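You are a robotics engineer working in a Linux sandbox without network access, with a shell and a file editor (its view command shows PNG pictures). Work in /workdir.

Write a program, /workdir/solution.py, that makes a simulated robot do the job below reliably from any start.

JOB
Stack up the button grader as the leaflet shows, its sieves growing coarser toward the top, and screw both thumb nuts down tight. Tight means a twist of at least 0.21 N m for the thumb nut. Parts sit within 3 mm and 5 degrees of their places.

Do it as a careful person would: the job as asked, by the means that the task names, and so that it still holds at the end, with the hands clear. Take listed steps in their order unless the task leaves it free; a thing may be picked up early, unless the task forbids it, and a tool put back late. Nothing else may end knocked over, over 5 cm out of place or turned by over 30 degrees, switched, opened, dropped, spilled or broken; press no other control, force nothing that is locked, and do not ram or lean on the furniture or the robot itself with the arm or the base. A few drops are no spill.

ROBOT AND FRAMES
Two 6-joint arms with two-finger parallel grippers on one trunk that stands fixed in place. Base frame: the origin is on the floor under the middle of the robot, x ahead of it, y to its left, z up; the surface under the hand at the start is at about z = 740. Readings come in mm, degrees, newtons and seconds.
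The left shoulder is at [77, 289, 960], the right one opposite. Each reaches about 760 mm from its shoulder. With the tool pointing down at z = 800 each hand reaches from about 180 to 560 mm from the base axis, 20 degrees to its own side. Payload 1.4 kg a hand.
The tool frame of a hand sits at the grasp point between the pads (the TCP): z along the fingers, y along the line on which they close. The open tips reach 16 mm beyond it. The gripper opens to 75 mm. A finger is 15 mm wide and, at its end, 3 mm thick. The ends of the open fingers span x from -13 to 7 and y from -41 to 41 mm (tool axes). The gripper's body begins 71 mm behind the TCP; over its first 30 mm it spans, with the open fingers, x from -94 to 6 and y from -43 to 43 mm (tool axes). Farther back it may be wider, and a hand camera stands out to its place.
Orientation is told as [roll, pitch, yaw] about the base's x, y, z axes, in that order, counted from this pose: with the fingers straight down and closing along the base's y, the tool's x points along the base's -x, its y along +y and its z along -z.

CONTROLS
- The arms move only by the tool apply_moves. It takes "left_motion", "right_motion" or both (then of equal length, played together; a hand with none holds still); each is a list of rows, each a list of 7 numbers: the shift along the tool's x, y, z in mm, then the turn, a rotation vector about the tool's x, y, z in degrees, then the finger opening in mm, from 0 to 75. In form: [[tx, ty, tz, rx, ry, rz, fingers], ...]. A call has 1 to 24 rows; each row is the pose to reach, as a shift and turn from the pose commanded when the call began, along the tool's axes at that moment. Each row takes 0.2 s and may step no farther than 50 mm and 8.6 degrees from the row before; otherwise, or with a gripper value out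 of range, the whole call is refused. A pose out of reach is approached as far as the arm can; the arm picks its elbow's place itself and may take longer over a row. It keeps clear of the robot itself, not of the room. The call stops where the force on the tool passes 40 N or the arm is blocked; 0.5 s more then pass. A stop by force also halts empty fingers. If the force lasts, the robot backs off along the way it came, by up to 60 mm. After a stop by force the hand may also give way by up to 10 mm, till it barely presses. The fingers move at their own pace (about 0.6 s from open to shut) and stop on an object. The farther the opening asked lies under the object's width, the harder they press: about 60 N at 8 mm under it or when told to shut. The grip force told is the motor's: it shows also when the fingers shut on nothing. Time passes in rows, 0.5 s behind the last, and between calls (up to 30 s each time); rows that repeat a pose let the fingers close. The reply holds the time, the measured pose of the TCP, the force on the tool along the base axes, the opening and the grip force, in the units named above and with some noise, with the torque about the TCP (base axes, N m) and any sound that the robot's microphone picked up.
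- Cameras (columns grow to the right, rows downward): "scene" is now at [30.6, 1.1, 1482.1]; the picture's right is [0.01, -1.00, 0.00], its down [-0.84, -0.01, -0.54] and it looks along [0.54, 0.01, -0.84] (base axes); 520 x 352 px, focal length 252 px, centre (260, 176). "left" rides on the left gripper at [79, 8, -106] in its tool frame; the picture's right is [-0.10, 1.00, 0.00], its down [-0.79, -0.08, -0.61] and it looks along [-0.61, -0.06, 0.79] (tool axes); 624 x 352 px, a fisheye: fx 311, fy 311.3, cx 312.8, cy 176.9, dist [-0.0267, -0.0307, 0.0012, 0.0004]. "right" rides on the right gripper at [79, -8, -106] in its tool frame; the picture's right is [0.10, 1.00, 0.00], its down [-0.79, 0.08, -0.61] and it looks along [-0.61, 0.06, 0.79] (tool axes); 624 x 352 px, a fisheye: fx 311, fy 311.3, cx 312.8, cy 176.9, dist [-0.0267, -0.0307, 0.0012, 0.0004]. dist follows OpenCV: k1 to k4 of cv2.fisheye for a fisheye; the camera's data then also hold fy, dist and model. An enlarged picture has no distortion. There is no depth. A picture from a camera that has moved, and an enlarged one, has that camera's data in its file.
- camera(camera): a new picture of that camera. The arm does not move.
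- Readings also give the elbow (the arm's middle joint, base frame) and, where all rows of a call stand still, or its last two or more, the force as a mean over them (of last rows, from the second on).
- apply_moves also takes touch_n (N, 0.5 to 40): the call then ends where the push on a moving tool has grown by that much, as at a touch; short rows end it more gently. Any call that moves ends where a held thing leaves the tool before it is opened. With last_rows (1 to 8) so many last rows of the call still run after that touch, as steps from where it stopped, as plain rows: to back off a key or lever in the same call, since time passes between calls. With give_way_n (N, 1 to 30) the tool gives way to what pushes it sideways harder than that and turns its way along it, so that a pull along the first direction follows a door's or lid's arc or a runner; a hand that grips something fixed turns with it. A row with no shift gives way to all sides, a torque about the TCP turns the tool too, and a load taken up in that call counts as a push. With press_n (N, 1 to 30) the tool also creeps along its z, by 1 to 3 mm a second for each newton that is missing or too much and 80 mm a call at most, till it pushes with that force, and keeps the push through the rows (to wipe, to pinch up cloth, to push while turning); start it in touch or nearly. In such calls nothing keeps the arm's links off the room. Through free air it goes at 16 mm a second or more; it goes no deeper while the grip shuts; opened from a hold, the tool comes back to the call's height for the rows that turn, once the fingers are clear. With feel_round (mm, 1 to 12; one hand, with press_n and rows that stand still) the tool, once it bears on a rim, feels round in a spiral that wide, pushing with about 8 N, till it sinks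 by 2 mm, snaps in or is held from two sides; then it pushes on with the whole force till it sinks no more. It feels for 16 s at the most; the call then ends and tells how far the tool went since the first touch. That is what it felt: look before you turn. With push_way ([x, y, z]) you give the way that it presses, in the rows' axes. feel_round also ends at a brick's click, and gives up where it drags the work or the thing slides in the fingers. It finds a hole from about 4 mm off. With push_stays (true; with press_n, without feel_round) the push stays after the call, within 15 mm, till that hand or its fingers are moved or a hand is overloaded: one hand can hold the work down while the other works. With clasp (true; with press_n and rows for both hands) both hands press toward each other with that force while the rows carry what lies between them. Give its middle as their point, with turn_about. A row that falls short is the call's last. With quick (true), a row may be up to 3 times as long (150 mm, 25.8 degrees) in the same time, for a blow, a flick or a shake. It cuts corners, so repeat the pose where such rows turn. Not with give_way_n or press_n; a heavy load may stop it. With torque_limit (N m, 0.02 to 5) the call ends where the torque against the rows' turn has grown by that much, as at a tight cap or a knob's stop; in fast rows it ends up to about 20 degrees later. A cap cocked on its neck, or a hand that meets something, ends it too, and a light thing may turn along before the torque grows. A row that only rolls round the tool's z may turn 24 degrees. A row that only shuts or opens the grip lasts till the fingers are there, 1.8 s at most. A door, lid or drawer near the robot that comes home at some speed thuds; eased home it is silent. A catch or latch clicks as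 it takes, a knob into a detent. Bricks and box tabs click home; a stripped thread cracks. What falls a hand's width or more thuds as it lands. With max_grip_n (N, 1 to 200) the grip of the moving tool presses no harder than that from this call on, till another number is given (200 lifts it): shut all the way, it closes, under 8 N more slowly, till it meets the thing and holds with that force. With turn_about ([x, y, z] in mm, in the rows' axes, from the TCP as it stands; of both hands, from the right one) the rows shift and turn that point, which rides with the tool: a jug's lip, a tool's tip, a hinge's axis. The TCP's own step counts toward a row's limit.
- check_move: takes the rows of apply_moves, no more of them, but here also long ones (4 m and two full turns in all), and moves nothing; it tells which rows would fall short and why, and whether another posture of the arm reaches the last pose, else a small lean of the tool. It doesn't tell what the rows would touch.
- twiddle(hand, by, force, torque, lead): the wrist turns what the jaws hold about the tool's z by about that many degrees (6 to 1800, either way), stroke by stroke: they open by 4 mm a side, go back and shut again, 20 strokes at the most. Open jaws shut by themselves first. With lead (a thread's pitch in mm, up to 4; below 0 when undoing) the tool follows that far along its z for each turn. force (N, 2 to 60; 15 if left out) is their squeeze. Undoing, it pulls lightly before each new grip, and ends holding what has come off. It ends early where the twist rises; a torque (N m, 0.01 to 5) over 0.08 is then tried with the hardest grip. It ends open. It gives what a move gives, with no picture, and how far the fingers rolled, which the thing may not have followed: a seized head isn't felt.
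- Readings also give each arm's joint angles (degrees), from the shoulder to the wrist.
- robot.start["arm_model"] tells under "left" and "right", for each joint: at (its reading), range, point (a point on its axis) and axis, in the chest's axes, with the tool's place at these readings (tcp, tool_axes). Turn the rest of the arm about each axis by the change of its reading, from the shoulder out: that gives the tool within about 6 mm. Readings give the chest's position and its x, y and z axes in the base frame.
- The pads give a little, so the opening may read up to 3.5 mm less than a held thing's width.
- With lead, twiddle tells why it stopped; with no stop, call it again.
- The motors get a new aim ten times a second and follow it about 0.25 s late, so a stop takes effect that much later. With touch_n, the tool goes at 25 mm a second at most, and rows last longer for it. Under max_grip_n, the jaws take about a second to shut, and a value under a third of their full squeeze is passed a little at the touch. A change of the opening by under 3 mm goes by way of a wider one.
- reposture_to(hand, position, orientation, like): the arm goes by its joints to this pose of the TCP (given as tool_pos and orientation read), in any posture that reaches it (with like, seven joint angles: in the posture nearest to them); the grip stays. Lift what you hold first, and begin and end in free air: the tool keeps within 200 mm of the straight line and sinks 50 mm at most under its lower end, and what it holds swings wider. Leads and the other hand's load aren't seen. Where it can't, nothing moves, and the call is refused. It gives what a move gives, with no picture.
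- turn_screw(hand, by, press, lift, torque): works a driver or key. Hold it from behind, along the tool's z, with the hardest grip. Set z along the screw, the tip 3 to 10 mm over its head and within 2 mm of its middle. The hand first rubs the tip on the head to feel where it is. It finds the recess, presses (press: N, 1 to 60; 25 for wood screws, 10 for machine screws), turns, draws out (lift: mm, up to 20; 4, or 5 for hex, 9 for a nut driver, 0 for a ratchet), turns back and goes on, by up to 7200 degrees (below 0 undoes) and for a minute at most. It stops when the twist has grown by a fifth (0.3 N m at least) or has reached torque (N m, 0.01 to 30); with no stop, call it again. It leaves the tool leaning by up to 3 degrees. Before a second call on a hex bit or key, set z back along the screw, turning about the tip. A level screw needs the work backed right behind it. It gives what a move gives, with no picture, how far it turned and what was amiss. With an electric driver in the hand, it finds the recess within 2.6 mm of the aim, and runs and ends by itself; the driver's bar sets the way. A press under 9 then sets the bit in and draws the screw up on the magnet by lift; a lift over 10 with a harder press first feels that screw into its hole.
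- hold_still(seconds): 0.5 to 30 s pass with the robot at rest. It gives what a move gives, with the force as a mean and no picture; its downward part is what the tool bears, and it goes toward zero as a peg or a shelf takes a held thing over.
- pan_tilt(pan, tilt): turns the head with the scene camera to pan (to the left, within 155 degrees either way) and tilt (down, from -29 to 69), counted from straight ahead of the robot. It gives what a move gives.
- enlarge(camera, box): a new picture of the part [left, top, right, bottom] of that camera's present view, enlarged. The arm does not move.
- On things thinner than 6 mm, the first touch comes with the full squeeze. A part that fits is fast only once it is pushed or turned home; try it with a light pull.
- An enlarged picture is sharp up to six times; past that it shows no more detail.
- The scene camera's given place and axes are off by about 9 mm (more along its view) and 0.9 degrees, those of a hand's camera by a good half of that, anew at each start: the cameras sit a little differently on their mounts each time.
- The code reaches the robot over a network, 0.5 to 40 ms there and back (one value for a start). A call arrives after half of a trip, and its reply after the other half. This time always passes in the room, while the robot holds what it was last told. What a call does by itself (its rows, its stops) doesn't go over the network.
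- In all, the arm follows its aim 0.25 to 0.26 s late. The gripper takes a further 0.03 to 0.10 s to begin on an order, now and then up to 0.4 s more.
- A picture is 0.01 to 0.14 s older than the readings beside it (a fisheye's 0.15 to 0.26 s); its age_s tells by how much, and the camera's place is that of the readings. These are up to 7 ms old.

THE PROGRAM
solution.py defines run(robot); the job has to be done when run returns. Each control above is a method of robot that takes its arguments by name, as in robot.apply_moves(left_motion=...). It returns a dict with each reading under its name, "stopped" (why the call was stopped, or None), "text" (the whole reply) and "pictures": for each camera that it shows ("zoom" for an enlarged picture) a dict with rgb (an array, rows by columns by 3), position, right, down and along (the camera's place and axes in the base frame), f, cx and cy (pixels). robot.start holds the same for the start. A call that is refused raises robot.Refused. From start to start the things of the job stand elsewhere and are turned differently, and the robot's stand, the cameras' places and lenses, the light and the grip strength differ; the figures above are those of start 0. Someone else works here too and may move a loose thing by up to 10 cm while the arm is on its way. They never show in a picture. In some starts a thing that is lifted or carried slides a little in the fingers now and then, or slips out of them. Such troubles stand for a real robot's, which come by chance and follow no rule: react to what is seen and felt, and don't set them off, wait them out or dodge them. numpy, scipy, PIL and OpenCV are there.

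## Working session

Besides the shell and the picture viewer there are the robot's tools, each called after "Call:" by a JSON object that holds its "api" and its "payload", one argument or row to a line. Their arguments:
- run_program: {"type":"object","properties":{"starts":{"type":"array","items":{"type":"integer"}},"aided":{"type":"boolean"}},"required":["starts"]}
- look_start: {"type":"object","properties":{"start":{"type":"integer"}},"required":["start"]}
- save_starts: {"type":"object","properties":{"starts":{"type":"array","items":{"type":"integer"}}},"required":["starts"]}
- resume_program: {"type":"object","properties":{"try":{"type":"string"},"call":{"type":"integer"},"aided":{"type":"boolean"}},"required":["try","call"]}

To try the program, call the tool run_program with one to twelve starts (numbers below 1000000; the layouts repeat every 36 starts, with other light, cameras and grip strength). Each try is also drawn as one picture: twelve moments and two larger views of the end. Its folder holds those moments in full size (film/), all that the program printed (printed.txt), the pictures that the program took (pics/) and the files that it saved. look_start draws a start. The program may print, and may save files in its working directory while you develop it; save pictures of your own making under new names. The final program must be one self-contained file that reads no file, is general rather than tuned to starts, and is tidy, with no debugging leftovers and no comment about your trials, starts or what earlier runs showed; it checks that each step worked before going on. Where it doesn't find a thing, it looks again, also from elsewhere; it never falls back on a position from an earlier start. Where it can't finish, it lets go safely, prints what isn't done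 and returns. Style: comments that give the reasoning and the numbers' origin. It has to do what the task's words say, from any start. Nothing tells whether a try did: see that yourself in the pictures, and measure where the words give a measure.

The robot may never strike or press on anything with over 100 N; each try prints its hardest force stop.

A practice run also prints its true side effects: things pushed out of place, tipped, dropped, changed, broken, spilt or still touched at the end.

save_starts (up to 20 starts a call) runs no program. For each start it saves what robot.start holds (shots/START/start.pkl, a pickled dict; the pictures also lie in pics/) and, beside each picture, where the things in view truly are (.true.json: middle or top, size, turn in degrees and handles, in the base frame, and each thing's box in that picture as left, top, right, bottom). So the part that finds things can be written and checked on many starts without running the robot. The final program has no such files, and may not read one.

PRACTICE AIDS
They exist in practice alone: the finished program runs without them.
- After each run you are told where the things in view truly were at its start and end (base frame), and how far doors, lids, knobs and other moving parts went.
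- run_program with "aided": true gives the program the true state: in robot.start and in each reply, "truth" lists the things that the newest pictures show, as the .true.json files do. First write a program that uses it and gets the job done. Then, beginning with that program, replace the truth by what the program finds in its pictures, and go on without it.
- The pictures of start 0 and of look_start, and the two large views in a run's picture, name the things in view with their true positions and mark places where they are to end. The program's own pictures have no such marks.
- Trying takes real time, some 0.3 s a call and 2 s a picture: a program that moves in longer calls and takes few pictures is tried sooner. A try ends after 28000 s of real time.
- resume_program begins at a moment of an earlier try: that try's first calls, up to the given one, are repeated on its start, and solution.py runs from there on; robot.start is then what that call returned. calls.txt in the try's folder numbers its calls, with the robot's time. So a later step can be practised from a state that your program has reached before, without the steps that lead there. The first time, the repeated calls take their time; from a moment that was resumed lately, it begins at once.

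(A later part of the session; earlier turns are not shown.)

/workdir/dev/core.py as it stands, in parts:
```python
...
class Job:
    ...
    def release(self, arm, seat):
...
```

```bash
cd /workdir; grep -E "  step|SWEEP" runs/022_start0/notes.txt | sed -E 's/col\([0-9]+,[-0-9]+,([0-9]+) y[-0-9]+ t([0-9]+)\)/c\1t\2/g; s/gra\([^)]*\) //; s/thu\([0-9]+,([-0-9]+),([0-9]+) y([-0-9]+) t0\)/n\1:\3/g; s/^\[[0-9]+ [0-9]+s\] +//' | cut -c1-130; tail -28 runs/022_start0/notes.txt | grep -iE "short|reach|row|None|cpu"
```

```text
SWEEP 0.84 ('right', 28, (np.float64(24.0), 30, 0)) [-40.  80.]
SWEEP 1.14 ('left', 41, (np.float64(-32.0), 30, 0)) [-80.  16.]
SWEEP 0.83 ('right', 28, (np.float64(24.0), 30, 0)) [-40.  80.]
step 72.0 0.12 lag 0.11 M 0.1 [ 0.17  0.68 -1.32] c902t0 c902t0 n-110:-19 n24:145
step 64.0 0.09 lag 0.23 M 0.11 [ 0.53  0.06 -0.72] c902t0 c902t0 n-110:-27 n24:145
step 56.0 0.06 lag 0.08 M 0.11 [ 0.35  0.46 -0.7 ] c902t0 c902t0 n-110:-35 n24:145
step 48.0 0.03 lag 0.11 M 0.08 [ 0.24  0.41 -1.19] c902t0 c902t0 n-110:-43 n24:145
step 40.0 0.0 lag 0.17 M 0.06 [ 0.21  0.27 -0.77] c902t0 c902t0 n-110:-51 n24:145
step 32.0 -0.02 lag 0.22 M 0.12 [ 0.28 -0.05 -1.19] c902t0 c902t0 n-110:-59 n24:145
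step 24.0 -0.05 lag 0.14 M 0.07 [ 0.09 -0.25 -1.61] c902t0 c902t0 n-110:-67 n24:145
step 16.0 -0.08 lag 0.49 M 0.13 [ 0.2  -0.49 -0.89] c902t0 c902t0 n-110:-74 n24:145
step 8.0 -0.11 lag 0.16 M 0.1 [-0.05 -0.6  -0.9 ] c902t0 c902t0 n-110:-83 n24:145
step 0.0 -0.13 lag 0.42 M 0.15 [-0.03 -0.36 -1.31] c902t0 c902t0 n-110:-91 n24:145
step -8.0 -0.16 lag 0.21 M 0.13 [ 0.12 -0.54 -0.78] c903t0 c902t0 n-110:-99 n24:145
SWEEP 1.14 ('left', 41, (np.float64(-32.0), 30, 0)) [-80.  16.]
step 8.0 0.73 lag 0.38 M 0.14 [-0.83 -1.09  0.22] c902t0 c902t0 n-110:-99 n24:137
step 0.0 0.7 lag 0.49 M 0.11 [-0.77 -0.42  0.24] c902t0 c902t0 n-110:-99 n24:129
step -8.0 0.67 lag 0.83 M 0.06 [-0.79 -0.31 -0.1 ] c902t0 c902t0 n-110:-99 n24:122
step -16.0 0.65 lag 0.56 M 0.1 [-1.17  0.07 -0.32] c902t0 c902t0 n-110:-99 n24:114
step -24.0 0.62 lag 0.61 M 0.14 [-1.11  0.34  0.06] c902t0 c902t0 n-110:-99 n24:106
step -32.0 0.59 lag 0.59 M 0.08 [-0.69  0.58 -0.62] c902t0 c902t0 n-110:-99 n24:98
step -40.0 0.56 lag 0.32 M 0.14 [-0.73  0.72 -0.33] c902t0 c902t0 n-110:-99 n24:90
step -48.0 0.54 lag 0.16 M 0.11 [-0.89  1.11 -0.63] c902t0 c902t0 n-110:-99 n24:82
step -56.0 0.51 lag 0.38 M 0.08 [-0.08  1.3  -0.33] c902t0 c902t0 n-110:-99 n24:75
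step -64.0 0.48 lag 0.51 M 0.08 [ 0.32  1.46 -0.41] c902t0 c902t0 n-110:-99 n24:67
step -72.0 0.45 lag 0.77 M 0.07 [ 0.42  1.2  -0.04] c902t0 c902t0 n-110:-99 n24:59
SWEEP 0.83 ('right', 28, (np.float64(24.0), 30, 0)) [-40.  80.]
step 72.0 -0.2 lag 0.18 M 0.07 [-0.58 -0.69 -2.34] c903t0 c902t0 n-110:-107 n24:59
step 64.0 -0.23 lag 0.24 M 0.12 [-0.84 -0.75 -2.67] c903t0 c902t0 n-110:-115 n24:59
step 56.0 -0.25 lag 0.09 M 0.15 [-0.91 -0.85 -2.51] c903t0 c902t0 n-110:-123 n24:59
step 48.0 -0.28 lag 0.37 M 0.12 [-1.23 -0.99 -2.93] c903t0 c902t0 n-110:-130 n24:59
step 40.0 -0.31 lag 0.99 M 0.12 [-1.42 -0.89 -2.64] c903t0 c902t0 n-110:-138 n24:59
step 32.0 -0.34 lag 0.32 M 0.08 [-1.61 -0.96 -3.23] c903t0 c902t0 n-110:-146 n24:59
step 24.0 -0.37 lag 0.54 M 0.07 [-1.6  -0.87 -2.96] c903t0 c902t0 n-110:-154 n24:59
step 16.0 -0.39 lag 0.34 M 0.1 [-1.74 -0.65 -3.01] c903t0 c902t0 n-110:-162 n24:59
step 8.0 -0.42 lag 0.51 M 0.2 [-1.87 -0.45 -2.4 ] c903t0 c902t0 n-110:-170 n24:59
step 0.0 -0.45 lag 0.56 M 0.23 [-2.01 -0.09 -2.61] c903t0 c902t0 n-110:-178 n24:59
step -8.0 -0.48 lag 0.84 M 0.18 [-1.93 -0.06 -2.61] c903t0 c902t0 n-110:174 n24:59
SWEEP 1.14 ('left', 41, (np.float64(-32.0), 30, 0)) [-80.  16.]
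step 8.0 0.32 lag 0.71 M 0.17 [0.11 0.01 1.71] c903t0 c902t0 n-110:174 n24:52
step 0.0 0.29 lag 0.66 M 0.13 [-0.06  0.02  1.72] c903t0 c902t0 n-110:174 n24:44
step -8.0 0.26 lag 0.59 M 0.09 [-0.24 -0.08  1.03] c903t0 c902t0 n-110:174 n24:36
step -16.0 0.23 lag 0.43 M 0.07 [-0.34 -0.11  1.1 ] c903t0 c902t0 n-110:174 n24:28
step -24.0 0.2 lag 0.64 M 0.08 [-0.36  0.03  0.97] c903t0 c902t0 n-110:174 n24:20
step -32.0 0.18 lag 0.25 M 0.12 [0.06 0.23 0.62] c903t0 c902t0 n-110:174 n24:12
step -40.0 0.15 lag 0.44 M 0.12 [0.01 0.27 0.68] c903t0 c902t0 n-110:174 n24:4
step -48.0 0.12 lag 0.48 M 0.1 [-0.18  0.44  1.06] c903t0 c902t0 n-110:174 n24:-4
step -56.0 0.09 lag 0.8 M 0.14 [0.02 0.52 0.97] c902t0 c902t0 n-110:174 n24:-11
step -64.0 0.07 lag 0.47 M 0.08 [0.14 0.5  1.41] c902t0 c902t0 n-110:174 n24:-20
step -72.0 0.04 lag 0.51 M 0.21 [0.36 0.51 1.2 ] c902t0 c902t0 n-110:174 n24:-28
SWEEP 0.81 ('right', 35, (np.float64(24.0), 30, 0)) [-48.  88.]
step 80.0 -0.31 lag 1.0 M 0.12 [-0.04  0.31  1.44] c902t0 c902t0 n-110:167 n24:-28
step 72.0 -0.34 lag 0.93 M 0.3 [-0.08  0.21  1.53] c902t0 c902t0 n-110:159 n24:-28
step 64.0 -0.37 lag 0.85 M 0.17 [-0.26  0.24  1.38] c902t0 c902t0 n-110:152 n24:-28
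step 56.0 -0.4 lag 1.38 M 0.24 [-0.26  0.14  1.16] c902t0 c902t0 n-110:144 n24:-28
step 48.0 -0.42 lag 1.38 M 0.38 [-0.3  -0.25  1.34] c902t0 c902t0 n-110:136 n24:-28
step 40.0 -0.45 lag 1.46 M 0.24 [-0.6  -0.34  1.25] c902t0 c902t0 n-110:129 n24:-28
step 32.0 -0.48 lag 1.64 M 0.27 [-0.72 -0.47  1.22] c902t0 c902t0 n-110:121 n24:-28
step 24.0 -0.51 lag 1.93 M 0.45 [-0.88 -0.29  1.35] c902t0 c902t0 n-110:113 n24:-28
step 16.0 -0.53 lag 2.06 M 0.42 [-1.13 -0.24  1.  ] c902t0 c902t0 n-110:106 n24:-28
step 8.0 -0.56 lag 2.5 M 0.45 [-1.34 -0.31  0.96] c902t0 c902t0 n-110:98 n24:-28
step 0.0 -0.59 lag 1.92 M 0.43 [-1.24  0.07  1.  ] c902t0 c902t0 n-110:90 n24:-28
SWEEP 1.14 ('left', 41, (np.float64(-32.0), 30, 0)) [-80.  16.]
step 8.0 0.12 lag 0.98 M 0.15 [ 0.38 -0.2   0.99] c902t0 c902t0 n-110:90 n24:-35
step 0.0 0.09 lag 0.69 M 0.16 [ 0.22 -0.45  0.81] c902t0 c902t0 n-110:90 n24:-43
step -8.0 0.07 lag 1.23 M 0.29 [ 0.09 -0.25  1.15] c902t0 c902t0 n-110:90 n24:-50
step -16.0 0.04 lag 1.32 M 0.27 [-0.2  -0.05  0.75] c902t0 c902t0 n-110:90 n24:-58
step -24.0 0.01 lag 1.27 M 0.23 [-0.33 -0.03  0.92] c902t0 c902t0 n-110:90 n24:-66
step -32.0 -0.02 lag 1.28 M 0.26 [-0.06 -0.02  0.6 ] c902t0 c902t0 n-110:90 n24:-74
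step -40.0 -0.05 lag 1.74 M 0.31 [-0.14  0.02  0.51] c902t0 c902t0 n-110:90 n24:-81
step -48.0 -0.07 lag 1.62 M 0.33 [-0.06  0.19  1.27] c902t0 c902t0 n-110:90 n24:-89
step -56.0 -0.1 lag 1.78 M 0.28 [-0.02  0.2   1.14] c902t0 c902t0 n-110:90 n24:-97
step -64.0 -0.13 lag 1.88 M 0.51 [0.03 0.52 0.64] c902t0 c902t0 n-110:90 n24:-105
step -72.0 -0.16 lag 1.82 M 0.3 [0.55 0.61 0.92] c902t0 c902t0 n-110:90 n24:-113
SWEEP 0.83 ('right', 28, (np.float64(24.0), 30, 0)) [-40.  80.]
step 72.0 -0.44 lag 1.85 M 0.45 [ 0.35  1.51 -0.28] c902t0 c902t0 n-110:90 n24:-113
step 64.0 -0.47 lag 2.83 M 0.59 [ 0.71  1.76 -0.21] c902t0 c902t0 n-110:86 n24:-113
step 56.0 -0.49 lag 3.34 M 0.71 [ 1.32  0.66 -0.27] c902t0 c902t0 n-110:79 n24:-113
step 48.0 -0.52 lag 3.57 M 0.59 [ 1.39  1.38 -0.4 ] c902t0 c902t0 n-110:72 n24:-113
step 40.0 -0.55 lag 3.78 M 0.63 [ 1.54  1.3  -0.67] c902t0 c902t0 n-110:66 n24:-113
step 32.0 -0.58 lag 3.41 M 0.68 [3.56 2.1  0.1 ] c902t0 c902t0 n-110:66 n24:-113
step 24.0 -0.6 lag 1.41 M 0.25 [ 3.82  1.93 -0.3 ] c902t0 c902t0 n-110:66 n24:-113
step 16.0 -0.63 lag 2.71 M 0.68 [ 2.69  1.02 -0.32] c902t0 c902t0 n-110:66 n24:-113
step 8.0 -0.66 lag 3.7 M 0.76 [ 2.51  0.47 -0.51] c902t0 c902t0 n-110:62 n24:-113
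step 0.0 -0.69 lag 3.35 M 0.64 [ 3.23  0.04 -0.17] c902t0 c902t0 n-110:61 n24:-113
step -8.0 -0.72 lag 1.62 M 0.31 [ 2.72 -0.23  0.33] c902t0 c902t0 n-110:61 n24:-113
SWEEP 1.14 ('left', 41, (np.float64(-32.0), 30, 0)) [-80.  16.]
step 8.0 0.07 lag 2.21 M 0.34 [ 0.9  -0.32  1.83] c902t0 c902t0 n-110:61 n24:-118
step 0.0 0.04 lag 2.29 M 0.45 [ 0.59 -0.56  1.64] c902t0 c902t0 n-110:61 n24:-126
step -8.0 0.01 lag 2.27 M 0.55 [ 0.67 -0.6   2.01] c902t0 c902t0 n-110:61 n24:-133
step -16.0 -0.02 lag 2.76 M 0.51 [ 0.61 -0.5   1.88] c902t0 c902t0 n-110:61 n24:-140
step -24.0 -0.04 lag 2.87 M 0.55 [ 0.4  -0.36  1.68] c902t0 c902t0 n-110:61 n24:-148
step -32.0 -0.07 lag 2.92 M 0.61 [ 0.99 -0.58  1.06] c902t0 c902t0 n-110:61 n24:-152
step -40.0 -0.1 lag 3.21 M 0.61 [ 0.86 -0.93  1.44] c902t0 c902t0 n-110:61 n24:-159
step -48.0 -0.13 lag 3.55 M 0.64 [ 0.78 -1.07  1.67] c902t0 c902t0 n-110:61 n24:-167
step -56.0 -0.16 lag 2.84 M 0.55 [ 1.74 -1.69  1.83] c902t0 c902t0 n-110:61 n24:-171
step -64.0 -0.18 lag 1.47 M 0.2 [ 0.63 -0.42  1.93] c902t0 c902t0 n-110:61 n24:-171
step -72.0 -0.21 lag 2.42 M 0.44 [ 1.22 -1.2   2.47] c902t0 c902t0 n-110:61 n24:-171
[891 1357s]   TEXT left hand out of reach, approached as far as the arm can: row 2 (row 2: joint 4 at its end (1 is at the shoulder); short by 46.0 mm and 0.0 degrees)
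left hand out of reach, approached as far as the arm can: row 2 (row 2: joint 4 at its end (1 is at the shoulder); short by 46.0 mm and 0.0 degrees)
head pan, tilt: [0.0, 60.0] None
[891 1357s] cpu 28.3 pictures 146
```

```bash
cd /workdir
cat > /tmp/c.py <<'EOF'
import pickle,sys,numpy as np
np.set_printoptions(precision=2,suppress=True,linewidth=200)
s,log=pickle.load(open('runs/022_start0/log.pkl','rb'))
for i in range(548-417,559-417):
    n,k,r=log[i]
    if n=='apply_moves':
        rows=np.array(k['left_motion']); print(i+418,len(rows),rows[-1],r['left_tool_pos'],r['left_joint angles'],r['left_wrist_force'])
EOF
python3 /tmp/c.py
```

```text
550 1 [ 2.57 -6.64  2.9   0.43  0.03  0.64 45.  ] [359.1, -88.1, 777.5] [52.4, 42.0, 0.0, 99.0, 6.5, 91.3, 4.8] [3.2, -1.1, 1.0]
551 1 [-0.03  0.38 -0.03  0.01 -0.01  0.79 45.  ] [359.6, -88.0, 777.0] [52.4, 42.1, 0.0, 99.0, 6.3, 91.3, 4.5] [-3.0, 3.6, 1.9]
552 1 [-13.96  -1.32 -10.48   0.16  -1.98  -0.83  45.  ] [361.0, -88.6, 778.3] [52.3, 42.0, 0.0, 99.0, 6.0, 91.3, 4.6] [2.6, -5.0, -2.5]
553 1 [-4.79 -0.37 -1.66  0.   -0.05 -0.   45.  ] [359.3, -88.3, 778.0] [52.4, 42.0, 0.0, 98.8, 6.6, 91.4, 4.7] [-0.2, 0.5, -3.3]
554 4 [30.83 -0.99 27.84  0.73  2.1   0.05 45.  ] [357.2, -89.9, 757.6] [52.6, 44.7, 0.0, 99.7, 2.9, 90.8, 4.7] [0.9, -1.0, 2.7]
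555 1 [-5.7   8.85 -1.26 -1.31 -0.15 -0.66 45.  ] [360.2, -87.4, 757.5] [52.3, 44.8, 0.0, 99.2, 3.6, 91.4, 4.7] [-3.3, 3.5, 0.4]
556 1 [-18.95  -3.54  -9.73   1.06  -3.    -0.08  45.  ] [362.7, -90.5, 760.5] [52.2, 44.7, 0.0, 99.0, 3.1, 91.1, 4.8] [0.2, -0.7, -2.2]
557 1 [0. 0. 0. 0. 0. 0. 0.] [363.6, -92.2, 761.4] [52.1, 44.7, 0.0, 99.0, 2.5, 90.9, 4.9] [1.4, -0.4, 0.0]
558 7 [-32.78   1.32 -51.52  -0.82   0.28   0.74   0.  ] [361.5, -85.3, 816.1] [52.0, 37.2, 0.0, 97.1, 13.1, 91.2, 4.5] [-0.7, 0.8, -3.4]
```

```bash
cd /workdir; grep -A3 "place heading" runs/013_start0/notes.txt | grep "fit p" | cut -c1-200
```

```text
[72 98s]   fit p31.1 right f=146 base=0.94 catc=0.81 oran=0.83 lid=1.00 clam=1.00 thum=0.70
[75 103s]   fit p32.1 right f=298 base=0.75 catc=0.89 oran=0.89 lid=0.95 clam=1.00
[115 157s]   fit p39.1 left f=283 base=0.89 catc=1.00 pink=0.68 teal=0.76 purp=0.94
[118 162s]   fit p40.1 left f=146 base=0.87 catc=0.90 pink=0.78 teal=0.83 clam=1.00 thum=0.93
[158 218s]   fit p47.1 right f=146 base=0.93 catc=0.00 pink=0.93 teal=0.97 oran=0.89 purp=1.00 lid=1.00 clam=1.00 thum=1.00
[158 218s]   fit p47.2 right f=146 base=0.93 pink=0.93 teal=0.97 oran=0.89 purp=1.00 lid=1.00 clam=1.00 thum=1.00
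[161 222s]   fit p48.1 right f=146 base=0.89 catc=0.00 pink=0.96 teal=1.00 oran=0.95 lid=0.95 clam=1.00 coll=0.80 thum=0.75
[196 264s]   fit p55.1 right f=289 base=0.81 teal=1.00 oran=0.95 lid=1.00 clam=1.00
[199 268s]   fit p56.1 right f=146 base=0.96 catc=0.23 teal=0.95 oran=1.00 purp=1.00 lid=1.00 clam=1.00 coll=0.91 thum=0.91
[199 268s]   fit p56.2 right f=146 base=0.96 teal=0.95 oran=1.00 purp=1.00 lid=1.00 clam=1.00 coll=0.91 thum=0.91
[233 308s]   fit p63.1 right f=307 oran=0.98 purp=0.82 lid=0.85
[236 312s]   fit p64.1 right f=146 base=0.89 catc=0.17 teal=0.81 oran=0.96 purp=0.86 lid=1.00 clam=1.00 coll=0.91 thum=0.90
[236 312s]   fit p64.2 right f=146 base=0.93 teal=0.81 oran=0.96 purp=0.86 lid=1.00 clam=1.00 coll=0.91 thum=0.90
[271 351s]   fit p71.1 right f=326 purp=0.98 lid=0.96
[274 354s]   fit p72.1 right f=334 oran=0.32 purp=0.98 lid=0.91
[274 354s]   fit p72.2 right f=334 purp=1.00 lid=0.90
[312 400s]   fit p79.1 right f=334 purp=0.86 lid=0.98 clam=0.53 coll=0.93 thum=0.89
[315 402s]   fit p80.1 right f=328 purp=0.88 lid=0.85 clam=0.35 coll=0.93 thum=0.94
[315 402s]   fit p80.2 right f=328 purp=0.88 lid=0.90 coll=0.93 thum=0.94
[355 449s]   fit p87.1 right f=146 base=0.89 pink=0.54 teal=0.62 oran=0.80 purp=0.64 lid=1.00 clam=1.00
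[358 451s]   fit p88.1 right f=458 base=0.81 catc=0.10 pink=0.58 teal=0.54 oran=0.27 purp=0.70 lid=0.89 clam=1.00 coll=1.00
[358 451s]   fit p88.2 right f=458 base=0.81 pink=0.58 teal=0.57 purp=0.70 lid=0.89 clam=1.00 coll=1.00
[401 513s]   fit p95.1 left f=146 base=0.53 pink=0.47 teal=0.67 oran=0.64 purp=0.75 lid=1.00 clam=0.93 thum=0.91
[401 513s]   fit p95.2 left f=146 base=0.42 teal=0.67 oran=0.64 purp=0.62 lid=1.00 clam=0.93 thum=1.00
[404 515s]   fit p96.1 left f=537 pink=0.39 teal=0.61 oran=0.44 purp=0.79 lid=0.98 clam=0.98 coll=1.00 coll=1.00
```

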